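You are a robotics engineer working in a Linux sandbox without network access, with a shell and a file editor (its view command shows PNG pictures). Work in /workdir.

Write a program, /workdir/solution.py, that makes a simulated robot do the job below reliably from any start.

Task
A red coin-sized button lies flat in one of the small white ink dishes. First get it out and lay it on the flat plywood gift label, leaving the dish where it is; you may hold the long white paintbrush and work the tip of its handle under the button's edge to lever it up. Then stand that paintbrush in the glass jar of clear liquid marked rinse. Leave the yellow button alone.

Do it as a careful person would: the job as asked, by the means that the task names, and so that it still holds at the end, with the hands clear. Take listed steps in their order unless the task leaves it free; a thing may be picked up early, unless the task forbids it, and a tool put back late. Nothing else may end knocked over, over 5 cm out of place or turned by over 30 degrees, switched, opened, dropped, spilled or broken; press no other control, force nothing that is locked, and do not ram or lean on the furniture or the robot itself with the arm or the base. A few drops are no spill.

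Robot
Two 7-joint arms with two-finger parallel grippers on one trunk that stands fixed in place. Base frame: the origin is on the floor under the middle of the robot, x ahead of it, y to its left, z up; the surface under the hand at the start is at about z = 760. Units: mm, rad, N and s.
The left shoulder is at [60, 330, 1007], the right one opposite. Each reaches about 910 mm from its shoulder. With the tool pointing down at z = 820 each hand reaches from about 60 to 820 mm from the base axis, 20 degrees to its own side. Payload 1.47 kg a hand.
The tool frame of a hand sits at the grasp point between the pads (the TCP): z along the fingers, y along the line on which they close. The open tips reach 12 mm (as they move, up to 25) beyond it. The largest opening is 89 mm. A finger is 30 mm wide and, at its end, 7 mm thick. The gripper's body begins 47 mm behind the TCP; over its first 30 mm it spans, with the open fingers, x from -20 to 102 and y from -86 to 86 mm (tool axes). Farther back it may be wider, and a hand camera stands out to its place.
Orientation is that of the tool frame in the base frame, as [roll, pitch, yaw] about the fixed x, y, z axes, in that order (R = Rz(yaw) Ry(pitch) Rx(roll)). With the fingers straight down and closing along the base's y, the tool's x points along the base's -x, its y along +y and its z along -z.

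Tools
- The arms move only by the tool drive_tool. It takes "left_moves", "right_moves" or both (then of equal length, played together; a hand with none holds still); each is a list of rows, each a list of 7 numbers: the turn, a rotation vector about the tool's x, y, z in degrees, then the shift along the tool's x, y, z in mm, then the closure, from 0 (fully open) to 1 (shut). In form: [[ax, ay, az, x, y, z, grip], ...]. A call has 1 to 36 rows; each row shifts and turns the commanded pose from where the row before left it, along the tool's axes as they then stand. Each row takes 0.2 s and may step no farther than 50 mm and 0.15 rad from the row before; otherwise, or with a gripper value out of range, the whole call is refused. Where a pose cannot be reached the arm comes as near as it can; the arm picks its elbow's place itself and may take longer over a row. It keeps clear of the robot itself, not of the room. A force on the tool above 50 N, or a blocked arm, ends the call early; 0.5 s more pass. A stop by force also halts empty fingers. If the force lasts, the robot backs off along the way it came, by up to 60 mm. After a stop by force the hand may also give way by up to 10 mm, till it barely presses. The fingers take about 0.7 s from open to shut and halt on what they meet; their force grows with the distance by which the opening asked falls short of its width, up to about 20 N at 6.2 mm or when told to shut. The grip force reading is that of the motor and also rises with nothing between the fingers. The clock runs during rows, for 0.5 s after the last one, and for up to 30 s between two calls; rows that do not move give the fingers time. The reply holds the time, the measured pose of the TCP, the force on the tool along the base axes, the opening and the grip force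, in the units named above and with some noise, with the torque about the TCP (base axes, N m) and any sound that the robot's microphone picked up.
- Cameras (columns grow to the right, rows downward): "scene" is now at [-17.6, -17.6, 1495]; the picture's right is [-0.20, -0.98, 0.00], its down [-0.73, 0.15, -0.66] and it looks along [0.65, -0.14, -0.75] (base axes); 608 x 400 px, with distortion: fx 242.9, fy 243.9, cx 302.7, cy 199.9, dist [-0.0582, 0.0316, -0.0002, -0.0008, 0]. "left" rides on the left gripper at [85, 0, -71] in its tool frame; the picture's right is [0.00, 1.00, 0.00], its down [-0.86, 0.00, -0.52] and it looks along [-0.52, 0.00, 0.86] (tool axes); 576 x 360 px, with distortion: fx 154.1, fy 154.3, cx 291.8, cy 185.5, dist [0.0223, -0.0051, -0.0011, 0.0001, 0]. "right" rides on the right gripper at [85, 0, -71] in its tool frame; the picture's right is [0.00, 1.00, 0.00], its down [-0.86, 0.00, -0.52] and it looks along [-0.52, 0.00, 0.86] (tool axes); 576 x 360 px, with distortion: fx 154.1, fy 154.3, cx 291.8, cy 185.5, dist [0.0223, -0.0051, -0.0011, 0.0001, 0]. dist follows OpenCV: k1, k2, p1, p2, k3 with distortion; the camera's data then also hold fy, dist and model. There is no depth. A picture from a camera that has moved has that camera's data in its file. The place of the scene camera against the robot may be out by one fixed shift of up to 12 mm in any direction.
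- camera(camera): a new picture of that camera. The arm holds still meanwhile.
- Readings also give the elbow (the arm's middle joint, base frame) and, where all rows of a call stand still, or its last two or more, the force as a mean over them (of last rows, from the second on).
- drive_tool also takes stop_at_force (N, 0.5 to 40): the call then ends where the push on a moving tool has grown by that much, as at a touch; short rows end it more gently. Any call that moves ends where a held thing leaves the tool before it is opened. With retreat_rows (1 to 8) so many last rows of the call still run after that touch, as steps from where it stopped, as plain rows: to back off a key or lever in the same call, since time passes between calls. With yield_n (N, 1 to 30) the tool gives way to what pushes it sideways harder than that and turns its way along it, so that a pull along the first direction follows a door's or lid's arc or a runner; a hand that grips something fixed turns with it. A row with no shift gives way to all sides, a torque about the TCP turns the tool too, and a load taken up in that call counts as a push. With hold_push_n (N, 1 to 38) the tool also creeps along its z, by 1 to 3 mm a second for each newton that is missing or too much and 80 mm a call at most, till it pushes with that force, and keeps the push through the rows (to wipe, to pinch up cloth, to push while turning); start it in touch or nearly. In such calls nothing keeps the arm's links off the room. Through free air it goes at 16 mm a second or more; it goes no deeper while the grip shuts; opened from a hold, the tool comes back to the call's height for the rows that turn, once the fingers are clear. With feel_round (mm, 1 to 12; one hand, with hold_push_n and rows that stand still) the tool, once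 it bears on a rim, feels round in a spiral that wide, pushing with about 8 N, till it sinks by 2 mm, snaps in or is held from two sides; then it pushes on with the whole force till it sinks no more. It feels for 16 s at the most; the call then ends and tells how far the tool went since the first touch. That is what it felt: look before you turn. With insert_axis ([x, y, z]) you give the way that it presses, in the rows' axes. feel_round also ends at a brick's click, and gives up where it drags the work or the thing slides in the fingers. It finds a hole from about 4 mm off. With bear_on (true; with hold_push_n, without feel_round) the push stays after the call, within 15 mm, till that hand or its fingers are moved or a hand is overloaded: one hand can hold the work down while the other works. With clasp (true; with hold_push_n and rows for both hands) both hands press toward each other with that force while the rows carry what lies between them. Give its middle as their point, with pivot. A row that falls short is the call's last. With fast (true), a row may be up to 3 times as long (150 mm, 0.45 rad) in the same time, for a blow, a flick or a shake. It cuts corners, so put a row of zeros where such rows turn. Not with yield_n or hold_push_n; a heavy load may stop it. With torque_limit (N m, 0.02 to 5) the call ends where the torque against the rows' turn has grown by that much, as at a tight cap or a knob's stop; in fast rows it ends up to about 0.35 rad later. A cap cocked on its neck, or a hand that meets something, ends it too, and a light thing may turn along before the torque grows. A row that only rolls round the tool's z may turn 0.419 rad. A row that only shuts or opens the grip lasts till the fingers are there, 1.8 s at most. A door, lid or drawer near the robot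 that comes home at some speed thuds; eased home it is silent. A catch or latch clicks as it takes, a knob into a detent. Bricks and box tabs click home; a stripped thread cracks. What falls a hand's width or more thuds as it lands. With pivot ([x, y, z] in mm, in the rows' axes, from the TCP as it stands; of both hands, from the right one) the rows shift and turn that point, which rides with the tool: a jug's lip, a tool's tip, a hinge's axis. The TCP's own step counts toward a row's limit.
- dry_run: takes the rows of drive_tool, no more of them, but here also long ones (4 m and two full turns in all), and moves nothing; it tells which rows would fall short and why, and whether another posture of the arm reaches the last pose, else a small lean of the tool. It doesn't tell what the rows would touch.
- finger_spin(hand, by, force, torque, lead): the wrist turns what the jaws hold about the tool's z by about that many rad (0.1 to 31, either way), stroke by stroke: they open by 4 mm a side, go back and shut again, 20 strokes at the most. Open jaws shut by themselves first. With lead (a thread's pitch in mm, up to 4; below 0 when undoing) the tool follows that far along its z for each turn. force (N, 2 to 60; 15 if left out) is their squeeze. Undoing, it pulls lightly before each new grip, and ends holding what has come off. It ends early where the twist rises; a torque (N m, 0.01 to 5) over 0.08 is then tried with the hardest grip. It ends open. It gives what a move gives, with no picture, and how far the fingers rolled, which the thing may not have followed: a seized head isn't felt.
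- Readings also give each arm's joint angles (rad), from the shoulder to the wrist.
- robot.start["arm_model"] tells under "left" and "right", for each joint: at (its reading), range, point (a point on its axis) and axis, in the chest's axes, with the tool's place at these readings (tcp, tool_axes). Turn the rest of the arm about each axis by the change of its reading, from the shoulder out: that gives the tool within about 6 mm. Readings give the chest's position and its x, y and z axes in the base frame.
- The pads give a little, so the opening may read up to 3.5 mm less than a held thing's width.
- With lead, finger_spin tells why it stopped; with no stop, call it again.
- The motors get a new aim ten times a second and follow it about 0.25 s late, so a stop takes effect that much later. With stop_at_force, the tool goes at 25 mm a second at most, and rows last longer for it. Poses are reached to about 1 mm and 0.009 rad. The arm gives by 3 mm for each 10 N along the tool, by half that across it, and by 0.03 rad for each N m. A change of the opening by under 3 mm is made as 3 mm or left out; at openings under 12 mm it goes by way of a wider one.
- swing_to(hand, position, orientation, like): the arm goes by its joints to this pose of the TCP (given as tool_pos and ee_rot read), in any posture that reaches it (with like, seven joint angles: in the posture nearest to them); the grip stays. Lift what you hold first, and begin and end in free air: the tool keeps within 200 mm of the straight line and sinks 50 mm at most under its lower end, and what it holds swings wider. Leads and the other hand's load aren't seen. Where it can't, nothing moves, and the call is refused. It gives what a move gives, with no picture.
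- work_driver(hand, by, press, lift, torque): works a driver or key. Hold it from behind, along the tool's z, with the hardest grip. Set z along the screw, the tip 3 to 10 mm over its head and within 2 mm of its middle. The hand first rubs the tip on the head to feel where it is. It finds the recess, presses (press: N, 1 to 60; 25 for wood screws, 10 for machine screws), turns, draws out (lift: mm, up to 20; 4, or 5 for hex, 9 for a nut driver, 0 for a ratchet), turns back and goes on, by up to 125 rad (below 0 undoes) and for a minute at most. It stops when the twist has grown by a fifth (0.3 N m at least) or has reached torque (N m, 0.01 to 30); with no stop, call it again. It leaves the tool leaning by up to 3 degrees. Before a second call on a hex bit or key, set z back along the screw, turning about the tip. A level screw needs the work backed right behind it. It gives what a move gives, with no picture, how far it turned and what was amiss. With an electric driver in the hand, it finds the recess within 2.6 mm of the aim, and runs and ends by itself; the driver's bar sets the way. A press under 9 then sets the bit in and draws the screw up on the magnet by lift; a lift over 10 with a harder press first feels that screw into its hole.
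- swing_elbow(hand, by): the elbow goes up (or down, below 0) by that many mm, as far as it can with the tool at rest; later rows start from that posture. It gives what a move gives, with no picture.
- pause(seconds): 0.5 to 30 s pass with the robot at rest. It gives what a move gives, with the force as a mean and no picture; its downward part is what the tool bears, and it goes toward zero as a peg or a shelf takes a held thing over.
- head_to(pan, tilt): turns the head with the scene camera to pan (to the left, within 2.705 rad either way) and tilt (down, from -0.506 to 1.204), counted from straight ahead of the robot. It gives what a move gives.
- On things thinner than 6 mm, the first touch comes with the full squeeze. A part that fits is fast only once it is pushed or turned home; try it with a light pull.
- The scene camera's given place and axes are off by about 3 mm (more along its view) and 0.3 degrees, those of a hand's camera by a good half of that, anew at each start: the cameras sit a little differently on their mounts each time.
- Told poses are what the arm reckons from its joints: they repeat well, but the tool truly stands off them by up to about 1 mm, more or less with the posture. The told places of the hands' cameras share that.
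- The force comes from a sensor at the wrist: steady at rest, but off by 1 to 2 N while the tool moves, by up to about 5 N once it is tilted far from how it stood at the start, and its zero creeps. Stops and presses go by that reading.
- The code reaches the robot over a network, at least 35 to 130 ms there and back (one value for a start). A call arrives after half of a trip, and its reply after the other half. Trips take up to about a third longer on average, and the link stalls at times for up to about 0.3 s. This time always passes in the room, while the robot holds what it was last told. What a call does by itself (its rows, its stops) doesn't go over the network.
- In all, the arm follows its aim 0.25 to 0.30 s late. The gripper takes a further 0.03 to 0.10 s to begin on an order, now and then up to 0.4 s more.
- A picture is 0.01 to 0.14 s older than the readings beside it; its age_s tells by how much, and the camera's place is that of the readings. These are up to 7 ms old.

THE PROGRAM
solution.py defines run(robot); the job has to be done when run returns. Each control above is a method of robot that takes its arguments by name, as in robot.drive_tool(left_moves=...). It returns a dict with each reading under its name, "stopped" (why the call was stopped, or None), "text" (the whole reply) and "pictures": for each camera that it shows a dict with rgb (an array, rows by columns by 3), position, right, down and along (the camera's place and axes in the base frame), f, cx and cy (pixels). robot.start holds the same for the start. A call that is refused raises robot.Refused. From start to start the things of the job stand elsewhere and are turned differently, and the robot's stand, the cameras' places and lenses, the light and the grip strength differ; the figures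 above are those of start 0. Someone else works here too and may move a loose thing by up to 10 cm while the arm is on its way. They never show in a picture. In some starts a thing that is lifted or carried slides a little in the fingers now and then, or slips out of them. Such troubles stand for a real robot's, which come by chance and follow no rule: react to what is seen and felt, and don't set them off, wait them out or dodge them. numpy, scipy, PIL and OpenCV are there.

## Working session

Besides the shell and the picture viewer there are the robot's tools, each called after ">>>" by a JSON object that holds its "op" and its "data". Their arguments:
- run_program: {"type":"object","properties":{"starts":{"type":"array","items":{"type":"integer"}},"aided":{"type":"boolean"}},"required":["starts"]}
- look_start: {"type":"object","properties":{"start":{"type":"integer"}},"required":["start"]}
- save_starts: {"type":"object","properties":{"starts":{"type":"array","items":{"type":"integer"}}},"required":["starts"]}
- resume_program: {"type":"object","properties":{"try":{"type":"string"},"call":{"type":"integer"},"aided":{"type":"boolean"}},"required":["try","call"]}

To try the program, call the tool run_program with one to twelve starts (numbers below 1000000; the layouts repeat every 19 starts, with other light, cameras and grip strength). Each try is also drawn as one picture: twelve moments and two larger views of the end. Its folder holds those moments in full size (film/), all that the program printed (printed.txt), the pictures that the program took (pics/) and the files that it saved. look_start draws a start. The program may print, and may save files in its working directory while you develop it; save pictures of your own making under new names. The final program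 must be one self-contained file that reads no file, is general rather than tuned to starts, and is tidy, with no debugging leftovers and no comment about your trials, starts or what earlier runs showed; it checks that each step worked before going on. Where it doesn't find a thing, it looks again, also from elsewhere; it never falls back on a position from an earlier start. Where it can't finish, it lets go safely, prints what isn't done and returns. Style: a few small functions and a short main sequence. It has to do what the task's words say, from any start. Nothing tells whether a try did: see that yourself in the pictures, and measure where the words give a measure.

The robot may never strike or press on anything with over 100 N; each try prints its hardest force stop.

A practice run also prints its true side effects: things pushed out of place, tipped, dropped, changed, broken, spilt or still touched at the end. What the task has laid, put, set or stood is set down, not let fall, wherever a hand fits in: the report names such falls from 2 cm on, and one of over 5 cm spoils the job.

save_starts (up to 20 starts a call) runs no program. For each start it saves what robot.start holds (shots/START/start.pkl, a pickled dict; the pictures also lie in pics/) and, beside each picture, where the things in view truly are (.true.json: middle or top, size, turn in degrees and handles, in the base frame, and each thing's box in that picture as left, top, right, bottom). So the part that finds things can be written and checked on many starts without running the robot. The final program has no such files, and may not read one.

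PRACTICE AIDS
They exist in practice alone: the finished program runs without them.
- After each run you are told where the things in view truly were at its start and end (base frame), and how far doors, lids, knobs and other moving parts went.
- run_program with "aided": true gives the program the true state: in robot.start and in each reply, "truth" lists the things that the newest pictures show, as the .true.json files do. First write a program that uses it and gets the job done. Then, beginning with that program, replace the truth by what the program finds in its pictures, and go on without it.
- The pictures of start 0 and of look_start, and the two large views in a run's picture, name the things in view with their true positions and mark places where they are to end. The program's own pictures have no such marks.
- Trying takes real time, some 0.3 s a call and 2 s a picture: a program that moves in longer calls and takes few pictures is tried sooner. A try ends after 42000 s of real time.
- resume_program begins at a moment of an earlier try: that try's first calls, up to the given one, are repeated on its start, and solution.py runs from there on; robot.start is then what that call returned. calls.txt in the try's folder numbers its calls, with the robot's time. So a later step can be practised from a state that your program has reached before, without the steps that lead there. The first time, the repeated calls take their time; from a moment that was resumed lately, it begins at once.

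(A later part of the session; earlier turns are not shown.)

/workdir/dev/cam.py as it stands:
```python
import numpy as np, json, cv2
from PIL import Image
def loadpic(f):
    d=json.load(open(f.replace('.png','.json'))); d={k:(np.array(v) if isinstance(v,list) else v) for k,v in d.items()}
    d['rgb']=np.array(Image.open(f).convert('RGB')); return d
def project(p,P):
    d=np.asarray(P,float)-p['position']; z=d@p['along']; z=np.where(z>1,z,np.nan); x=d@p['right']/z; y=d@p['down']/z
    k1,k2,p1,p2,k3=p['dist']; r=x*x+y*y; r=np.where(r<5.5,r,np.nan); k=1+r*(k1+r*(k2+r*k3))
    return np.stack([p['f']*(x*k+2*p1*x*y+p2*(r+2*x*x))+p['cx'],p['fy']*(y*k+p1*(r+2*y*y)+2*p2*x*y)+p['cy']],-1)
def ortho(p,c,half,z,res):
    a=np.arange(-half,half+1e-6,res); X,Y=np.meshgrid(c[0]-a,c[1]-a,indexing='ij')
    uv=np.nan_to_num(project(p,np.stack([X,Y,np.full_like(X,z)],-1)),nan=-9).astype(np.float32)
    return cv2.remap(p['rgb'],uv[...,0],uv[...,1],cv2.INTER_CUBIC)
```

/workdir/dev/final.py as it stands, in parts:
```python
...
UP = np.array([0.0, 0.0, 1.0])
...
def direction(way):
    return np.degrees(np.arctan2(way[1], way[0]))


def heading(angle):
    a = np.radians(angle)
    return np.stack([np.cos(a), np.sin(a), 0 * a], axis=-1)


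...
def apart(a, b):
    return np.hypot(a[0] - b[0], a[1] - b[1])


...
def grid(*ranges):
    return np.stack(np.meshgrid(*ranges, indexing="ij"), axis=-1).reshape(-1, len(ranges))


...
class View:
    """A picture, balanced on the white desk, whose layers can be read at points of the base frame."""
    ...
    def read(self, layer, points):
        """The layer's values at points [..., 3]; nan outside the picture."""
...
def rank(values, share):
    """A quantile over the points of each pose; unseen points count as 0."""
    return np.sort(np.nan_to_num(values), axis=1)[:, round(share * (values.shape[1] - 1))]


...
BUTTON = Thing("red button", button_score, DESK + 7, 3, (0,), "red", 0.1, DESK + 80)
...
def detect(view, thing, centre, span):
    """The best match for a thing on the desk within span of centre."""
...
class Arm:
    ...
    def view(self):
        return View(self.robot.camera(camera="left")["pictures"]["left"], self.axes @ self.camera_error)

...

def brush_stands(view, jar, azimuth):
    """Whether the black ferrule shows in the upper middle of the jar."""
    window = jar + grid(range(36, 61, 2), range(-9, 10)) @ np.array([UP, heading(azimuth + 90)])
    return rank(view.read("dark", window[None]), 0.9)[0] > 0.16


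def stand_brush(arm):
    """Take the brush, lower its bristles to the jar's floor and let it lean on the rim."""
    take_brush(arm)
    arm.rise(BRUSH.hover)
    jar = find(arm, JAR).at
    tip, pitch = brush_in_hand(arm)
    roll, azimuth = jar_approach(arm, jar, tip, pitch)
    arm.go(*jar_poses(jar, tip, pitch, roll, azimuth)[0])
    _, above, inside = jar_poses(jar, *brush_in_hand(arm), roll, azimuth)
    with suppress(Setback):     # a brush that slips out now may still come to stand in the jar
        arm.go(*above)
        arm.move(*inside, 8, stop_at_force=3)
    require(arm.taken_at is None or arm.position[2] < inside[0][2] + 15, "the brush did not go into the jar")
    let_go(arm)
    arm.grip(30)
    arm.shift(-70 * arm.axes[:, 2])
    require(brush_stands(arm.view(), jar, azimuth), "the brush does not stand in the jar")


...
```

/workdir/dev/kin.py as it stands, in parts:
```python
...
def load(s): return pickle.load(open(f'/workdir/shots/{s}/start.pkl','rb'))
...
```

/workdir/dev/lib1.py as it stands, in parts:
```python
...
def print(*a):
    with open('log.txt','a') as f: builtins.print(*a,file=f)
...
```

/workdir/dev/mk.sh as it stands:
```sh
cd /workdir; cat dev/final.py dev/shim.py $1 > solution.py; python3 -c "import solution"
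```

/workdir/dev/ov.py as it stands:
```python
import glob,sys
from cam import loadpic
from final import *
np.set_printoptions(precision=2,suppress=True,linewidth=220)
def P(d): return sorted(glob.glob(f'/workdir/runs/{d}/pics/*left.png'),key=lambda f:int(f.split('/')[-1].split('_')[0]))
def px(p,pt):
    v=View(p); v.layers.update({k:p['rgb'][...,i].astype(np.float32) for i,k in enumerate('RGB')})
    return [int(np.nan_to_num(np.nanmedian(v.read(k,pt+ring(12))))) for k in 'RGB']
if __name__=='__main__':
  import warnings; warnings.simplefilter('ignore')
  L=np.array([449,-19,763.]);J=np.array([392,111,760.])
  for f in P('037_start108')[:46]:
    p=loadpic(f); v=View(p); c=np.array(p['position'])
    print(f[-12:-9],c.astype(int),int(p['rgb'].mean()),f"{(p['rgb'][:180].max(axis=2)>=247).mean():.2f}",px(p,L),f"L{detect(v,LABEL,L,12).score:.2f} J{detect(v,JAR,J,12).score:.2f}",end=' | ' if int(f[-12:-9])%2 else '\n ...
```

View /workdir/dev/bs.png

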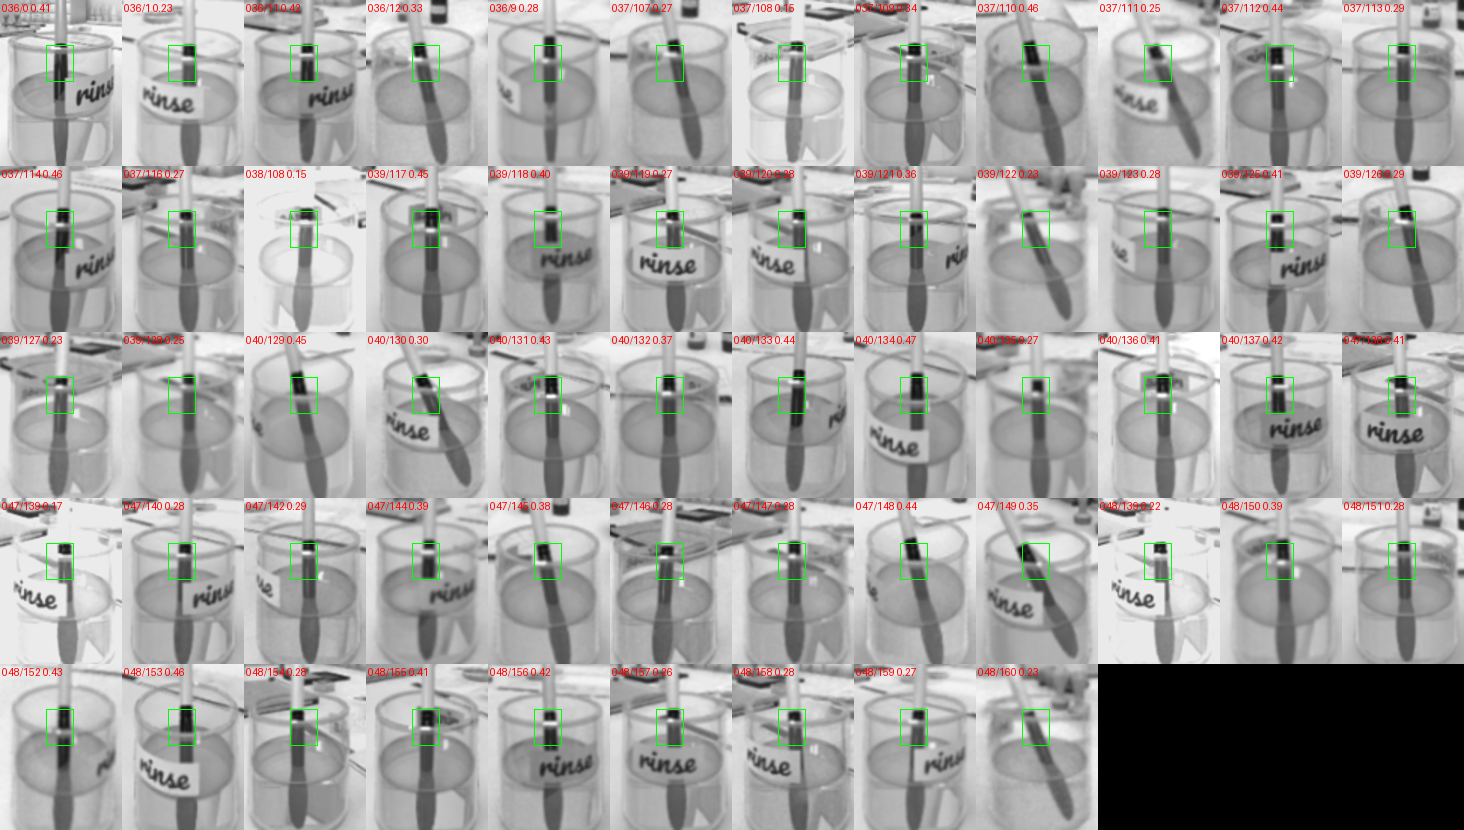

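```bash
cd /workdir/dev && cat > bs3.py <<'EOF'
import warnings; warnings.simplefilter('ignore')
from ov import *
import pickle
out=pickle.load(open('bs.pkl','rb'))
def stripe(view, jar, azimuth, share=0.4, lo=0, w=10):
    up = np.arange(lo, 60, 2)
    top, slant = np.hsplit(grid(range(-12, 13), np.arange(-0.5, 0.51, 0.05)), 2)
    lines = jar + up[:, None] * UP + (top + slant * (up - 55))[..., None] * heading(azimuth + 90)
    left, middle, right = (view.read("light", lines + side * heading(azimuth + 90)) for side in (-w, 0, w))
    return rank(np.minimum(left, right) - middle, share).max()
cfg=[(0.3,0,10),(0.4,0,10),(0.5,0,10),(0.5,-6,10),(0.4,-6,10),(0.5,0,9),(0.5,0,11),(0.6,0,10),(0.5,36,9)]
pos=[];neg=[];neg2=[]
for d,f,jar,sc,fb in out:
    p=loadpic(f); v=View(p); az=direction(jar-p['position'])
    pos.append([stripe(v,jar,az,*c) for c in cfg])
    fs=P(d); i=fs.index(f)
    p=loadpic(fs[i-2]); v=View(p); az=direction(jar-p['position'])
    neg.append([stripe(v,jar,az,*c) for c in cfg])
    p=loadpic(fs[i-1]); v=View(p); az=direction(jar-p['position'])
    neg2.append([stripe(v,jar,az,*c) for c in cfg])
pos,neg,neg2=map(np.array,(pos,neg,neg2))
for k,c in enumerate(cfg): print(c,'pos',np.sort(pos[:,k])[[0,1,2,28]],'neg',np.sort(neg[:,k])[[28,-3,-2,-1]],'beside',np.sort(neg2[:,k])[[28,-3,-2,-1]])
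EOF
python bs3.py
```

```text
(0.3, 0, 10) pos [0.04 0.09 0.1  0.28] neg [0.01 0.19 0.23 0.25] beside [0. 0. 0. 0.]
(0.4, 0, 10) pos [0.1  0.15 0.16 0.33] neg [0.02 0.2  0.23 0.26] beside [0. 0. 0. 0.]
(0.5, 0, 10) pos [0.19 0.2  0.21 0.36] neg [0.03 0.2  0.23 0.26] beside [0. 0. 0. 0.]
(0.5, -6, 10) pos [0.25 0.26 0.28 0.37] neg [0.02 0.2  0.23 0.26] beside [0. 0. 0. 0.]
(0.4, -6, 10) pos [0.16 0.18 0.18 0.33] neg [0.01 0.2  0.23 0.25] beside [0. 0. 0. 0.]
(0.5, 0, 9) pos [0.17 0.18 0.21 0.35] neg [0.02 0.19 0.24 0.26] beside [0. 0. 0. 0.]
(0.5, 0, 11) pos [0.21 0.22 0.23 0.36] neg [0.04 0.2  0.23 0.26] beside [0. 0. 0. 0.]
(0.6, 0, 10) pos [0.27 0.28 0.3  0.39] neg [0.04 0.21 0.24 0.27] beside [0. 0. 0. 0.]
(0.5, 36, 9) pos [0.35 0.35 0.36 0.41] neg [0.02 0.2  0.26 0.3 ] beside [0. 0. 0. 0.]
```

```bash
cd /workdir/dev && cat > bs4.py <<'EOF'
exec(open('bs3.py').read().split('cfg=')[0])
from PIL import Image, ImageDraw
import json
res=[]
for d,f,jar,sc,fb in out:
    fs=P(d); i=fs.index(f)
    for g in fs[:i-1]:
        m=json.load(open(g.replace('.png','.json'))); c=np.array(m['position'])
        w=jar+30*UP-c
        if np.linalg.norm(w)<260 and w@m['along']/np.linalg.norm(w)>0.6 and -w[2]<1.3*np.hypot(*w[:2]):
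            p=loadpic(g); v=View(p); az=direction(w)
            res.append((stripe(v,jar,az,0.5,-6,10),stripe(v,jar,az,0.5,36,9),g,jar,az,g==fs[i-2]))
res.sort(key=lambda r:-r[0])
print(len(res)); print(np.array([r[:2] for r in res[:24]]).T, [int(r[5]) for r in res[:24]])
tiles=[]
for a,b,g,jar,az,_ in res[:24]:
    v=View(loadpic(g)); B=np.array([UP,heading(az+90)])
    big = (jar + grid(range(90,-21,-1), range(40,-41,-1)) @ B).reshape(111,81,3)
    t=Image.fromarray(np.clip(np.nan_to_num(v.read('light',big))*220,0,255).astype(np.uint8)).resize((122,166)).convert('RGB')
    ImageDraw.Draw(t).text((2,2),f"{a:.2f} {b:.2f}",fill=(255,0,0)); tiles.append(t)
W=12
im=Image.new('RGB',(122*W,166*2))
for i,t in enumerate(tiles): im.paste(t,(122*(i%W),166*(i//W)))
im.save('bs.png')
EOF
python bs4.py
```

```text
142
[[0.27 0.26 0.26 0.24 0.23 0.23 0.23 0.23 0.21 0.21 0.2  0.2  0.2  0.19 0.19 0.1  0.1  0.1  0.1  0.1  0.09 0.08 0.08 0.07]
 [0.29 0.3  0.29 0.28 0.26 0.27 0.27 0.24 0.24 0.22 0.19 0.21 0.2  0.21 0.19 0.13 0.12 0.12 0.11 0.15 0.12 0.13 0.12 0.01]] [0, 1, 0, 0, 1, 0, 0, 0, 0, 0, 0, 0, 1, 0, 0, 1, 0, 1, 0, 1, 0, 0, 0, 0]
```

View /workdir/dev/bs.png

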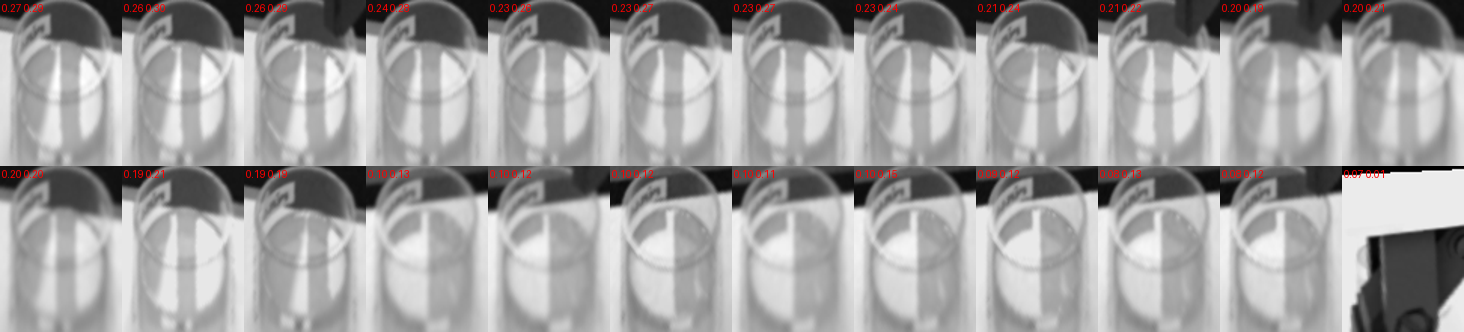

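```bash
cd /workdir/dev && cat > bs5.py <<'EOF'
import warnings; warnings.simplefilter('ignore')
from ov import *
import pickle, json
out=pickle.load(open('bs.pkl','rb'))
def stripe(view, jar, azimuth, share=0.4, lo=0, w=10):
    up = np.arange(lo, 60, 2)
    top, slant = np.hsplit(grid(range(-12, 13), np.arange(-0.5, 0.51, 0.05)), 2)
    lines = jar + up[:, None] * UP + (top + slant * (up - 55))[..., None] * heading(azimuth + 90)
    left, middle, right = (view.read("light", lines + side * heading(azimuth + 90)) for side in (-w, 0, w))
    return rank(1 - middle / (np.minimum(left, right) + 0.01), share).max()
cfg=[(0.5,0,10),(0.5,-6,10),(0.6,-6,10),(0.6,0,10),(0.5,36,9),(0.5,30,9),(0.5,20,10)]
pos=[];neg=[]
for d,f,jar,sc,fb in out:
    p=loadpic(f); v=View(p); az=direction(jar-p['position'])
    pos.append([stripe(v,jar,az,*c) for c in cfg])
    fs=P(d); i=fs.index(f)
    for g in fs[:i-1]:
        m=json.load(open(g.replace('.png','.json'))); c=np.array(m['position'])
        w=jar+30*UP-c
        if np.linalg.norm(w)<260 and w@m['along']/np.linalg.norm(w)>0.6 and -w[2]<1.3*np.hypot(*w[:2]):
            v=View(loadpic(g)); neg.append([stripe(v,jar,direction(w),*c) for c in cfg])
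pos,neg=map(np.array,(pos,neg))
for k,c in enumerate(cfg): print(c,'pos',np.sort(pos[:,k])[[0,1,2,28]],'neg',np.sort(neg[:,k])[[70,-3,-2,-1]])
EOF
python bs5.py
```

```text
(0.5, 0, 10) pos [0.34 0.34 0.35 0.48] neg [0.05 0.26 0.31 0.33]
(0.5, -6, 10) pos [0.36 0.37 0.39 0.48] neg [0.05 0.25 0.26 0.26]
(0.6, -6, 10) pos [0.41 0.41 0.42 0.53] neg [0.07 0.26 0.39 0.4 ]
(0.6, 0, 10) pos [0.4  0.42 0.42 0.53] neg [0.08 0.27 0.4  0.45]
(0.5, 36, 9) pos [0.51 0.52 0.53 0.56] neg [0.05 0.27 0.27 0.43]
(0.5, 30, 9) pos [0.41 0.48 0.5  0.56] neg [0.06 0.26 0.27 0.27]
(0.5, 20, 10) pos [0.4  0.42 0.43 0.56] neg [0.08 0.27 0.27 0.36]
```

```bash
cd /workdir/dev && python - <<'EOF'
s=open('final.py').read()
old=s[s.index('def brush_stands('):s.index('def stand_brush(')]
new='''def brush_stands(view, jar):
    """Whether the ferrule shows as a dark, steep stripe in the upper middle of the jar."""
    across, heights = heading(direction(jar - view.origin) + 90), np.arange(36, 60, 2)
    place, slant = np.hsplit(grid(range(-14, 15), np.linspace(-0.5, 0.5, 11)), 2)
    stripes = jar + heights[:, None] * UP + (place + slant * (heights - 55))[..., None] * across
    left, middle, right = (view.read("light", stripes + side * across) for side in (-9, 0, 9))
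    return rank(1 - middle / (np.minimum(left, right) + 0.01), 0.5).max() > 0.36


'''
s=s.replace(old,new).replace('brush_stands(arm.view(), jar, azimuth)','brush_stands(arm.view(), jar)')
open('final.py','w').write(s)
EOF
cat > bs6.py <<'EOF'
import warnings; warnings.simplefilter('ignore')
from ov import *
import pickle, json
out=pickle.load(open('bs.pkl','rb'))
pos=[];neg=[]
for d,f,jar,sc,fb in out:
    v=View(loadpic(f))
    pos+= [brush_stands(v,jar+e) for e in ([0,0,0],[3,3,0],[-3,3,0],[3,-3,0],[-3,-3,0],[0,0,3],[0,0,-3])]
    fs=P(d); i=fs.index(f)
    for g in fs[:i-1]:
        m=json.load(open(g.replace('.png','.json'))); c=np.array(m['position'])
        w=jar+30*UP-c
        if np.linalg.norm(w)<260 and w@m['along']/np.linalg.norm(w)>0.6 and -w[2]<1.3*np.hypot(*w[:2]):
            neg.append(brush_stands(View(loadpic(g)),jar))
print(sum(pos),len(pos),sum(neg),len(neg))
EOF
python bs6.py; cp final.py final_r049.py; cp final.py ../solution.py; awk 'length>120' final.py; python -m pyflakes final.py 2>&1 | head
```

```text
399 399 1 142
python3.13: No module named pyflakes
```

>>> {"op": "run_program", "data": {"starts": [139,161,162,163,164,165,166,167,168,169,170,171]}}

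```text
start 139: the program ran to its end; ended at 119 s after 83 calls; force stops 0; side effects: none; picture: runs/049_start139/film.png
truly, at the start (base frame, mm): red two-hole button middle [699.0, 134.0, 768.0], turned -90.0 degrees; plywood gift label middle [382.0, 304.0, 761.0], turned -49.0 degrees; white filbert brush middle [661.0, 77.0, 767.0], turned 47.0 degrees; rinse jar middle [504.0, 50.0, 792.0], turned -75.0 degrees; platform lid middle [561.0, 329.0, 774.0], turned to -0.2 degrees (shut 0.0, open 172.0); yellow two-hole button middle [350.0, 0.0, 762.0], turned -90.0 degrees; stamping platform middle [562.0, 331.0, 769.0], turned -90.0 degrees
truly, at the end (base frame, mm): red two-hole button middle [381.0, 306.0, 765.0], turned -78.0 degrees; plywood gift label middle [382.0, 304.0, 761.0], turned -49.0 degrees; white filbert brush middle [536.0, 88.0, 854.0], turned -46.0 degrees; rinse jar middle [504.0, 50.0, 792.0], turned -75.0 degrees; yellow two-hole button middle [350.0, 0.0, 762.0], turned -90.0 degrees; stained paper towel middle [708.0, -2.0, 762.0], its own corners [[562.0, 86.0, 762.0], [570.0, -103.0, 762.0], [855.0, -91.0, 762.0], [847.0, 98.0, 762.0]], 100% lying open; white card middle [712.0, 1.0, 763.0], its own corners [[659.0, 71.0, 763.0], [658.0, -69.0, 763.0], [766.0, -69.0, 763.0], [767.0, 70.0, 763.0]], 100% lying open; craft mat middle [711.0, -5.0, 761.0], turned -90.0 degrees; dish of thinned peach ink middle [699.0, 134.0, 769.0], turned -90.0 degrees; rose ink cap middle [766.0, -157.0, 843.0], turned -90.0 degrees; platform lid middle [561.0, 329.0, 774.0], turned to -0.2 degrees (shut 0.0, open 172.0); rose ink bottle middle [766.0, -157.0, 811.0], turned -90.0 degrees; stamping platform middle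 [562.0, 331.0, 769.0], turned -90.0 degrees; three-colour ink swatch middle [732.0, 215.0, 761.0], its own corners [[700.0, 246.0, 760.0], [700.0, 183.0, 762.0], [763.0, 183.0, 762.0], [763.0, 246.0, 760.0]], 100% lying open; peach ink cap middle [808.0, -161.0, 843.0], turned -90.0 degrees; dish of thinned rose ink middle [793.0, 131.0, 769.0], turned -90.0 degrees
truly, parts that move: platform lid turns from 0 (shut) to 172 (open) degrees: -0.2 at the start, -0.2 to -0.2 on the way, -0.2 at the end; spray pump slides from 0 (shut) to 6 (open) mm: -0 at the start, -0 to -0 on the way, -0 at the end; ink pad lid turns from 0 (shut) to 180 (open) degrees: 180 at the start, 180 to 180 on the way, 180 at the end

start 161: the program ran to its end; ended at 119 s after 75 calls; force stops 0; side effects: none; picture: runs/049_start161/film.png
truly, at the start (base frame, mm): red two-hole button middle [749.0, 134.0, 768.0], turned -90.0 degrees; plywood gift label middle [325.0, 23.0, 761.0], turned -59.0 degrees; white filbert brush middle [711.0, 77.0, 767.0], turned 47.0 degrees; rinse jar middle [460.0, -177.0, 792.0], turned -124.0 degrees; yellow two-hole button middle [400.0, 0.0, 762.0], turned -90.0 degrees; sponge middle [620.0, 630.0, 776.0]
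truly, at the end (base frame, mm): red two-hole button middle [326.0, 22.0, 765.0], turned -124.0 degrees; plywood gift label middle [325.0, 23.0, 761.0], turned -59.0 degrees; white filbert brush middle [500.0, -154.0, 852.0], turned -60.0 degrees; rinse jar middle [460.0, -177.0, 792.0], turned -124.0 degrees; yellow two-hole button middle [400.0, 0.0, 762.0], turned -90.0 degrees; unglazed tile coaster middle [590.0, -335.0, 764.0], turned -90.0 degrees; grey foam cleaning dauber middle [630.0, -420.0, 795.0], turned -90.0 degrees; clean mixing dish middle [710.0, -335.0, 767.0], turned -90.0 degrees; felt ink dauber middle [690.0, -420.0, 795.0], turned -90.0 degrees; spray pump middle [810.0, -223.0, 858.0], slid to -0.0 (shut 0.0, open 6.0); rose ink cap middle [816.0, -157.0, 843.0], turned -90.0 degrees
truly, parts that move: platform lid turns from 0 (shut) to 172 (open) degrees: -0.2 at the start, -0.2 to -0.2 on the way, -0.2 at the end; spray pump slides from 0 (shut) to 6 (open) mm: -0 at the start, -0 to -0 on the way, -0 at the end

start 162: the program ran to its end; ended at 116 s after 77 calls; force stops 0; side effects: none; picture: runs/049_start162/film.png
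truly, at the start (base frame, mm): red two-hole button middle [749.0, 34.0, 768.0], turned -90.0 degrees; plywood gift label middle [484.0, 73.0, 761.0], turned 51.0 degrees; white filbert brush middle [711.0, -23.0, 767.0], turned 47.0 degrees; rinse jar middle [346.0, -110.0, 792.0], turned -17.0 degrees; yellow two-hole button middle [400.0, -100.0, 762.0], turned -90.0 degrees; platform lid middle [611.0, 229.0, 774.0], turned to -0.2 degrees (shut 0.0, open 172.0); stamping platform middle [612.0, 231.0, 769.0], turned -90.0 degrees
truly, at the end (base frame, mm): red two-hole button middle [487.0, 73.0, 765.0], turned -98.0 degrees; plywood gift label middle [484.0, 73.0, 761.0], turned 51.0 degrees; white filbert brush middle [389.0, -92.0, 853.0], turned -68.0 degrees; rinse jar middle [346.0, -110.0, 792.0], turned -17.0 degrees; yellow two-hole button middle [400.0, -100.0, 762.0], turned -90.0 degrees
truly, parts that move: platform lid turns from 0 (shut) to 172 (open) degrees: -0.2 at the start, -0.2 to -0.2 on the way, -0.2 at the end

start 163: the program ran to its end; ended at 117 s after 77 calls; force stops 0; side effects: none; picture: runs/049_start163/film.png
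truly, at the start (base frame, mm): red two-hole button middle [749.0, 134.0, 768.0], turned -90.0 degrees; plywood gift label middle [498.0, 74.0, 761.0], turned 158.0 degrees; white filbert brush middle [711.0, 77.0, 767.0], turned 47.0 degrees; rinse jar middle [320.0, 58.0, 792.0], turned -28.0 degrees; yellow two-hole button middle [400.0, 0.0, 762.0], turned -90.0 degrees
truly, at the end (base frame, mm): red two-hole button middle [500.0, 75.0, 765.0], turned -105.0 degrees; plywood gift label middle [498.0, 74.0, 761.0], turned 158.0 degrees; white filbert brush middle [360.0, 82.0, 853.0], turned -55.0 degrees; rinse jar middle [320.0, 58.0, 792.0], turned -28.0 degrees; yellow two-hole button middle [400.0, 0.0, 762.0], turned -90.0 degrees
truly, parts that move: platform lid turns from 0 (shut) to 172 (open) degrees: -0.2 at the start, -0.2 to -0.2 on the way, -0.2 at the end; spray pump slides from 0 (shut) to 6 (open) mm: -0 at the start, -0 to -0 on the way, -0 at the end

start 164: the program ran to its end; ended at 119 s after 75 calls; force stops 0; side effects: none; picture: runs/049_start164/film.png
truly, at the start (base frame, mm): red two-hole button middle [749.0, 84.0, 768.0], turned -90.0 degrees; plywood gift label middle [427.0, 221.0, 761.0], turned 9.0 degrees; white filbert brush middle [711.0, 28.0, 767.0], turned 47.0 degrees; rinse jar middle [514.0, -270.0, 792.0], turned 172.0 degrees; yellow two-hole button middle [400.0, -50.0, 762.0], turned -90.0 degrees; platform lid middle [611.0, 279.0, 774.0], turned to -0.2 degrees (shut 0.0, open 172.0); stamping platform middle [612.0, 281.0, 769.0], turned -90.0 degrees
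truly, at the end (base frame, mm): plywood gift label middle [427.0, 221.0, 761.0], turned 9.0 degrees; white filbert brush middle [558.0, -253.0, 852.0], turned -63.0 degrees; rinse jar middle [514.0, -270.0, 792.0], turned 172.0 degrees; unglazed tile coaster middle [590.0, -385.0, 764.0], turned -90.0 degrees; yellow two-hole button middle [400.0, -50.0, 762.0], turned -90.0 degrees; grey foam cleaning dauber middle [630.0, -470.0, 795.0], turned -90.0 degrees; clean mixing dish middle [710.0, -385.0, 767.0], turned -90.0 degrees; spray pump middle [810.0, -273.0, 858.0], slid to -0.0 (shut 0.0, open 6.0); felt ink dauber middle [690.0, -470.0, 795.0], turned -90.0 degrees; rose ink cap middle [816.0, -207.0, 843.0], turned -90.0 degrees; alcohol spray bottle middle [810.0, -273.0, 803.0], turned -90.0 degrees; rose ink bottle middle [816.0, -207.0, 811.0], turned -90.0 degrees; peach ink cap middle [858.0, -211.0, 843.0], turned -90.0 degrees; stained paper towel middle [759.0, -52.0, 762.0], its own corners [[613.0, 38.0, 762.0], [619.0, -151.0, 762.0], [904.0, -142.0, 762.0], [898.0, 47.0, 762.0]], 100% lying open; craft mat middle [761.0, -55.0, 761.0], turned -90.0 degrees; white card middle [762.0, -49.0, 763.0], its own corners [[709.0, 22.0, 763.0], [707.0, -118.0, 763.0], [815.0, -119.0, 763.0], [817.0, 20.0, 763.0]], 100% lying open
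truly, parts that move: platform lid turns from 0 (shut) to 172 (open) degrees: -0.2 at the start, -0.2 to -0.2 on the way, -0.2 at the end; spray pump slides from 0 (shut) to 6 (open) mm: -0 at the start, -0 to -0 on the way, -0 at the end

start 165: the program ran to its end; ended at 113 s after 75 calls; force stops 0; side effects: none; picture: runs/049_start165/film.png
truly, at the start (base frame, mm): red two-hole button middle [699.0, 84.0, 768.0], turned -90.0 degrees; plywood gift label middle [449.0, -19.0, 761.0], turned 32.0 degrees; white filbert brush middle [661.0, 27.0, 767.0], turned 47.0 degrees; rinse jar middle [392.0, 111.0, 792.0], turned 170.0 degrees; platform lid middle [561.0, 279.0, 774.0], turned to -0.2 degrees (shut 0.0, open 172.0); yellow two-hole button middle [350.0, -50.0, 762.0], turned -90.0 degrees; stamping platform middle [562.0, 281.0, 769.0], turned -90.0 degrees; black ink cube lid middle [700.0, 260.0, 776.0], turned -90.0 degrees; black ink cube middle [700.0, 260.0, 768.0], turned -90.0 degrees
truly, at the end (base frame, mm): red two-hole button middle [452.0, -21.0, 765.0], turned -111.0 degrees; plywood gift label middle [449.0, -19.0, 761.0], turned 32.0 degrees; white filbert brush middle [426.0, 143.0, 852.0], turned -32.0 degrees; rinse jar middle [392.0, 111.0, 792.0], turned 170.0 degrees; yellow two-hole button middle [350.0, -50.0, 762.0], turned -90.0 degrees; platform lid middle [561.0, 279.0, 774.0], turned to -0.2 degrees (shut 0.0, open 172.0); stamping platform middle [562.0, 281.0, 769.0], turned -90.0 degrees; dish of thinned peach ink middle [699.0, 84.0, 769.0], turned -90.0 degrees
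truly, parts that move: platform lid turns from 0 (shut) to 172 (open) degrees: -0.2 at the start, -0.2 to -0.2 on the way, -0.2 at the end; ink pad lid turns from 0 (shut) to 180 (open) degrees: 180 at the start, 180 to 180 on the way, 180 at the end

start 166: the program ran to its end; ended at 236 s after 156 calls; force stops 0; side effects: none; picture: runs/049_start166/film.png
truly, at the start (base frame, mm): red two-hole button middle [749.0, 134.0, 768.0], turned -90.0 degrees; plywood gift label middle [337.0, 142.0, 761.0], turned -61.0 degrees; white filbert brush middle [711.0, 77.0, 767.0], turned 47.0 degrees; rinse jar middle [536.0, 39.0, 792.0], turned 87.0 degrees; yellow two-hole button middle [400.0, 0.0, 762.0], turned -90.0 degrees; unglazed tile coaster middle [590.0, -335.0, 764.0], turned -90.0 degrees
truly, at the end (base frame, mm): red two-hole button middle [338.0, 141.0, 765.0], turned -12.0 degrees; plywood gift label middle [337.0, 142.0, 761.0], turned -61.0 degrees; white filbert brush middle [567.0, 74.0, 853.0], turned -42.0 degrees; rinse jar middle [536.0, 39.0, 792.0], turned 87.0 degrees; yellow two-hole button middle [400.0, 0.0, 762.0], turned -90.0 degrees; stained paper towel middle [758.0, -2.0, 762.0], its own corners [[612.0, 87.0, 762.0], [619.0, -102.0, 762.0], [904.0, -91.0, 762.0], [896.0, 98.0, 762.0]], 100% lying open; white card middle [761.0, 1.0, 763.0], its own corners [[708.0, 71.0, 763.0], [707.0, -68.0, 763.0], [815.0, -69.0, 763.0], [816.0, 71.0, 763.0]], 100% lying open; craft mat middle [761.0, -5.0, 761.0], turned -90.0 degrees; dish of thinned peach ink middle [749.0, 134.0, 769.0], turned -90.0 degrees; rose ink cap middle [816.0, -157.0, 843.0], turned -90.0 degrees; platform lid middle [611.0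, 329.0, 774.0], turned to -0.2 degrees (shut 0.0, open 172.0); rose ink bottle middle [816.0, -157.0, 811.0], turned -90.0 degrees; stamping platform middle [612.0, 331.0, 769.0], turned -90.0 degrees; peach ink cap middle [858.0, -161.0, 843.0], turned -90.0 degrees; three-colour ink swatch middle [782.0, 215.0, 761.0], its own corners [[750.0, 246.0, 760.0], [750.0, 183.0, 762.0], [813.0, 183.0, 762.0], [813.0, 246.0, 760.0]], 100% lying open; unglazed tile coaster middle [590.0, -335.0, 764.0], turned -90.0 degrees
truly, parts that move: platform lid turns from 0 (shut) to 172 (open) degrees: -0.2 at the start, -0.2 to -0.2 on the way, -0.2 at the end; spray pump slides from 0 (shut) to 6 (open) mm: -0 at the start, -0 to -0 on the way, -0 at the end
Setback: the held thing slipped out.
Setback: the held thing slipped out.

start 167: the program ran to its end; ended at 117 s after 75 calls; force stops 0; side effects: none; picture: runs/049_start167/film.png
truly, at the start (base frame, mm): red two-hole button middle [749.0, 34.0, 768.0], turned -90.0 degrees; plywood gift label middle [416.0, -188.0, 761.0], turned -55.0 degrees; white filbert brush middle [711.0, -23.0, 767.0], turned 47.0 degrees; rinse jar middle [408.0, -318.0, 792.0], turned 177.0 degrees; yellow two-hole button middle [400.0, -100.0, 762.0], turned -90.0 degrees; sponge middle [620.0, 530.0, 776.0]; unglazed tile coaster middle [590.0, -435.0, 764.0], turned -90.0 degrees
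truly, at the end (base frame, mm): red two-hole button middle [418.0, -190.0, 765.0], turned -123.0 degrees; plywood gift label middle [416.0, -188.0, 761.0], turned -55.0 degrees; white filbert brush middle [452.0, -304.0, 852.0], turned -79.0 degrees; rinse jar middle [408.0, -318.0, 792.0], turned 177.0 degrees; yellow two-hole button middle [400.0, -100.0, 762.0], turned -90.0 degrees; unglazed tile coaster middle [590.0, -435.0, 764.0], turned -90.0 degrees; grey foam cleaning dauber middle [630.0, -520.0, 795.0], turned -90.0 degrees; clean mixing dish middle [710.0, -435.0, 767.0], turned -90.0 degrees
truly, parts that move: platform lid turns from 0 (shut) to 172 (open) degrees: -0.2 at the start, -0.2 to -0.2 on the way, -0.2 at the end; spray pump slides from 0 (shut) to 6 (open) mm: -0 at the start, -0 to -0 on the way, -0 at the end

start 168: the program ran to its end; ended at 115 s after 75 calls; force stops 0; side effects: none; picture: runs/049_start168/film.png
truly, at the start (base frame, mm): red two-hole button middle [749.0, 34.0, 768.0], turned -90.0 degrees; plywood gift label middle [515.0, 79.0, 761.0], turned 7.0 degrees; white filbert brush middle [711.0, -23.0, 767.0], turned 47.0 degrees; rinse jar middle [486.0, -339.0, 792.0], turned -146.0 degrees; yellow two-hole button middle [400.0, -100.0, 762.0], turned -90.0 degrees; platform lid middle [611.0, 229.0, 774.0], turned to -0.2 degrees (shut 0.0, open 172.0); unglazed tile coaster middle [590.0, -435.0, 764.0], turned -90.0 degrees; stamping platform middle [612.0, 231.0, 769.0], turned -90.0 degrees
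truly, at the end (base frame, mm): red two-hole button middle [516.0, 79.0, 765.0], turned -96.0 degrees; plywood gift label middle [515.0, 79.0, 761.0], turned 7.0 degrees; white filbert brush middle [532.0, -330.0, 853.0], turned -77.0 degrees; rinse jar middle [486.0, -339.0, 792.0], turned -146.0 degrees; unglazed tile coaster middle [590.0, -435.0, 764.0], turned -90.0 degrees; yellow two-hole button middle [400.0, -100.0, 762.0], turned -90.0 degrees; grey foam cleaning dauber middle [630.0, -520.0, 795.0], turned -90.0 degrees; clean mixing dish middle [710.0, -435.0, 767.0], turned -90.0 degrees; felt ink dauber middle [690.0, -520.0, 795.0], turned -90.0 degrees; rose ink cap middle [816.0, -257.0, 843.0], turned -90.0 degrees; alcohol spray bottle middle [810.0, -323.0, 803.0], turned -90.0 degrees; rose ink bottle middle [816.0, -257.0, 811.0], turned -90.0 degrees; peach ink cap middle [858.0, -261.0, 843.0], turned -90.0 degrees; stained paper towel middle [758.0, -102.0, 762.0], its own corners [[612.0, -13.0, 762.0], [620.0, -202.0, 762.0], [904.0, -191.0, 762.0], [897.0, -3.0, 762.0]], 100% lying open; craft mat middle [761.0, -105.0, 761.0], turned -90.0 degrees
truly, parts that move: platform lid turns from 0 (shut) to 172 (open) degrees: -0.2 at the start, -0.2 to -0.2 on the way, -0.2 at the end; spray pump slides from 0 (shut) to 6 (open) mm: -0 at the start, -0 to -0 on the way, -0 at the end

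start 169: the program ran to its end; ended at 122 s after 78 calls; force stops 0; side effects: none; picture: runs/049_start169/film.png
truly, at the start (base frame, mm): red two-hole button middle [749.0, 84.0, 768.0], turned -90.0 degrees; plywood gift label middle [432.0, 37.0, 761.0], turned 176.0 degrees; white filbert brush middle [711.0, 27.0, 767.0], turned 47.0 degrees; rinse jar middle [485.0, -89.0, 792.0], turned 168.0 degrees; yellow two-hole button middle [400.0, -50.0, 762.0], turned -90.0 degrees; platform lid middle [611.0, 279.0, 774.0], turned to -0.2 degrees (shut 0.0, open 172.0); stamping platform middle [612.0, 281.0, 769.0], turned -90.0 degrees; black ink cube lid middle [750.0, 260.0, 776.0], turned -90.0 degrees; black ink cube middle [750.0, 260.0, 768.0], turned -90.0 degrees
truly, at the end (base frame, mm): red two-hole button middle [433.0, 38.0, 765.0], turned -109.0 degrees; plywood gift label middle [432.0, 37.0, 761.0], turned 176.0 degrees; white filbert brush middle [520.0, -58.0, 853.0], turned -75.0 degrees; rinse jar middle [485.0, -89.0, 792.0], turned 168.0 degrees; yellow two-hole button middle [400.0, -50.0, 762.0], turned -90.0 degrees; unglazed tile coaster middle [590.0, -385.0, 764.0], turned -90.0 degrees; stained paper towel middle [759.0, -53.0, 762.0], its own corners [[613.0, 36.0, 762.0], [620.0, -153.0, 762.0], [905.0, -142.0, 762.0], [898.0, 47.0, 762.0]], 100% lying open; craft mat middle [761.0, -55.0, 761.0], turned -90.0 degrees; white card middle [763.0, -50.0, 763.0], its own corners [[709.0, 21.0, 763.0], [708.0, -119.0, 763.0], [816.0, -120.0, 763.0], [817.0, 20.0, 763.0]], 100% lying open; rose ink cap middle [816.0, -207.0, 843.0], turned -90.0 degrees; spray pump middle [810.0, -273.0, 858.0],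 slid to -0.0 (shut 0.0, open 6.0); dish of thinned peach ink middle [749.0, 83.0, 769.0], turned -90.0 degrees; rose ink bottle middle [816.0, -207.0, 811.0], turned -90.0 degrees
truly, parts that move: platform lid turns from 0 (shut) to 172 (open) degrees: -0.2 at the start, -0.2 to -0.2 on the way, -0.2 at the end; spray pump slides from 0 (shut) to 6 (open) mm: -0 at the start, -0 to -0 on the way, -0 at the end

start 170: the program ran to its end; ended at 117 s after 75 calls; force stops 0; side effects: none; picture: runs/049_start170/film.png
truly, at the start (base frame, mm): red two-hole button middle [699.0, 34.0, 768.0], turned -90.0 degrees; plywood gift label middle [418.0, 233.0, 761.0], turned 72.0 degrees; white filbert brush middle [661.0, -22.0, 767.0], turned 47.0 degrees; rinse jar middle [475.0, -236.0, 792.0], turned 40.0 degrees; platform lid middle [561.0, 229.0, 774.0], turned to -0.2 degrees (shut 0.0, open 172.0); stamping platform middle [562.0, 231.0, 769.0], turned -90.0 degrees; yellow two-hole button middle [350.0, -100.0, 762.0], turned -90.0 degrees; black ink cube lid middle [700.0, 210.0, 776.0], turned -90.0 degrees; black ink cube middle [700.0, 210.0, 768.0], turned -90.0 degrees; ink pad middle [724.0, 330.0, 767.0], turned -90.0 degrees; three-colour ink swatch middle [732.0, 115.0, 761.0], its own corners [[700.0, 146.0, 760.0], [700.0, 84.0, 762.0], [763.0, 84.0, 762.0], [763.0, 146.0, 760.0]], 100% lying open; dish of thinned peach ink middle [699.0, 34.0, 769.0], turned -90.0 degrees; sponge middle [570.0, 530.0, 776.0]
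truly, at the end (base frame, mm): plywood gift label middle [418.0, 233.0, 761.0], turned 72.0 degrees; white filbert brush middle [521.0, -231.0, 852.0], turned -86.0 degrees; rinse jar middle [475.0, -236.0, 792.0], turned 40.0 degrees; unglazed tile coaster middle [540.0, -435.0, 764.0], turned -90.0 degrees; spray pump middle [760.0, -323.0, 858.0], slid to -0.0 (shut 0.0, open 6.0); rose ink cap middle [766.0, -257.0, 843.0], turned -90.0 degrees; grey foam cleaning dauber middle [580.0, -520.0, 795.0], turned -90.0 degrees; clean mixing dish middle [660.0, -435.0, 767.0], turned -90.0 degrees; stained paper towel middle [708.0, -101.0, 762.0], its own corners [[563.0, -12.0, 762.0], [569.0, -201.0, 762.0], [854.0, -191.0, 762.0], [847.0, -2.0, 762.0]], 100% lying open; craft mat middle [711.0, -105.0, 761.0], turned -90.0 degrees; rose ink bottle middle [766.0, -257.0, 811.0], turned -90.0 degrees; alcohol spray bottle middle [760.0, -323.0, 803.0], turned -90.0 degrees; white card middle [712.0, -98.0, 763.0], its own corners [[659.0, -28.0, 763.0], [657.0, -167.0, 763.0], [765.0, -169.0, 763.0], [767.0, -29.0, 763.0]], 100% lying open; peach ink cap middle [808.0, -261.0, 843.0], turned -90.0 degrees; felt ink dauber middle [640.0, -520.0, 795.0], turned -90.0 degrees; peach ink bottle middle [808.0, -261.0, 811.0], turned -90.0 degrees
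truly, parts that move: platform lid turns from 0 (shut) to 172 (open) degrees: -0.2 at the start, -0.2 to -0.2 on the way, -0.2 at the end; ink pad lid turns from 0 (shut) to 180 (open) degrees: 180 at the start, 180 to 180 on the way, 180 at the end; spray pump slides from 0 (shut) to 6 (open) mm: -0 at the start, -0 to -0 on the way, -0 at the end

start 171: the program ran to its end; ended at 117 s after 75 calls; force stops 0; side effects: none; picture: runs/049_start171/film.png
truly, at the start (base frame, mm): red two-hole button middle [749.0, 84.0, 768.0], turned -90.0 degrees; plywood gift label middle [304.0, 13.0, 761.0], turned 20.0 degrees; white filbert brush middle [711.0, 27.0, 767.0], turned 47.0 degrees; rinse jar middle [349.0, -199.0, 792.0], turned -13.0 degrees; yellow two-hole button middle [400.0, -50.0, 762.0], turned -90.0 degrees; platform lid middle [611.0, 279.0, 774.0], turned to -0.2 degrees (shut 0.0, open 172.0); stamping platform middle [612.0, 281.0, 769.0], turned -90.0 degrees
truly, at the end (base frame, mm): red two-hole button middle [311.0, 12.0, 765.0], turned -123.0 degrees; plywood gift label middle [304.0, 13.0, 761.0], turned 20.0 degrees; white filbert brush middle [394.0, -188.0, 852.0], turned -65.0 degrees; rinse jar middle [349.0, -199.0, 792.0], turned -13.0 degrees; yellow two-hole button middle [400.0, -50.0, 762.0], turned -90.0 degrees; unglazed tile coaster middle [590.0, -385.0, 764.0], turned -90.0 degrees
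truly, parts that move: platform lid turns from 0 (shut) to 172 (open) degrees: -0.2 at the start, -0.2 to -0.2 on the way, -0.2 at the end; spray pump slides from 0 (shut) to 6 (open) mm: -0 at the start, -0 to -0 on the way, -0 at the end
```

```bash
cd /workdir/dev && cat > v49.py <<'EOF'
import warnings; warnings.simplefilter('ignore')
from ov import *
from cam import ortho, project
from PIL import Image, ImageDraw
rows=[]
for d,L in (('049_start164',(427,221)),('049_start170',(418,233)),('048_start160',(557,-5))):
    L=np.array([*L,763.]); tiles=[]
    for f in P(d):
        p=loadpic(f); uv=project(p,L)
        if np.isfinite(uv).all() and 10<uv[0]<566 and 10<uv[1]<300:
            v=View(p); s=detect(v,BUTTON,L,30)
            t=Image.fromarray(ortho(p,L,70,765,0.7)); ImageDraw.Draw(t).text((2,2),f"{d[9:]} #{f[-12:-9]} {s.score:.2f} d={apart(s.at,L):.0f}",fill=(0,0,255)); tiles.append(t)
    rows.append(tiles[-6:])
im=Image.new('RGB',(201*6,201*3))
for j,r in enumerate(rows):
    for i,t in enumerate(r): im.paste(t,(201*i,201*j))
im.save('bs.png')
EOF
python v49.py; ls ../runs/049_start164/film; cat ../runs/049_start166/calls.txt | sed -n 36,125p | awk '{printf "%s:%s:%s ", $1,$2,substr($4,1,3)}'
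```

```text
00_0s.png
01_14s.png
02_20s.png
03_33s.png
04_47s.png
05_54s.png
06_66s.png
07_74s.png
08_89s.png
09_101s.png
10_107s.png
11_119s.png
36:58.5:cam 37:60.7:dri 38:60.8:cam 39:62.5:dri 40:62.6:cam 41:65.4:dri 42:65.4:cam 43:67.9:dri 44:68.0:cam 45:68.0:cam 46:68.2:cam 47:69.2:dri 48:71.5:dri 49:74.7:dri 50:81.2:dri 51:83.5:dri 52:85.1:dri 53:86.3:dri 54:89.4:dri 55:89.5:cam 56:92.7:dri 57:92.7:cam 58:93.6:dri 59:93.6:cam 60:93.7:cam 61:93.8:cam 62:94.7:dri 63:96.9:dri 64:100.1:dri 65:106.9:dri 66:108.1:dri 67:109.7:dri 68:110.9:dri 69:114.0:dri 70:114.1:cam 71:117.2:dri 72:117.3:cam 73:117.4:cam 74:117.5:cam 75:118.8:dri 76:119.6:dri 77:122.8:dri 78:129.6:dri 79:130.4:dri 80:131.2:dri 81:132.6:dri 82:133.8:dri 83:135.1:dri 84:136.7:dri 85:137.5:dri 86:138.7:dri 87:138.8:cam 88:139.7:dri 89:140.8:dri 90:143.0:dri 91:144.8:dri 92:144.9:cam 93:147.5:dri 94:147.6:cam 95:149.3:dri 96:149.3:cam 97:152.7:dri 98:152.7:cam 99:152.8:cam 100:152.9:cam 101:154.0:dri 102:157.0:dri 103:160.0:dri 104:166.0:dri 105:166.8:dri 106:167.6:dri 107:168.4:dri 108:169.7:dri 109:170.7:dri 110:172.3:dri 111:173.1:dri 112:173.9:dri 113:173.9:cam 114:174.8:dri 115:176.2:dri 116:180.5:dri 117:181.9:dri 118:182.7:dri 119:184.1:dri 120:185.7:dri 121:187.1:dri 122:190.1:dri 123:190.2:cam 124:191.0:dri 125:191.1:cam 
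```

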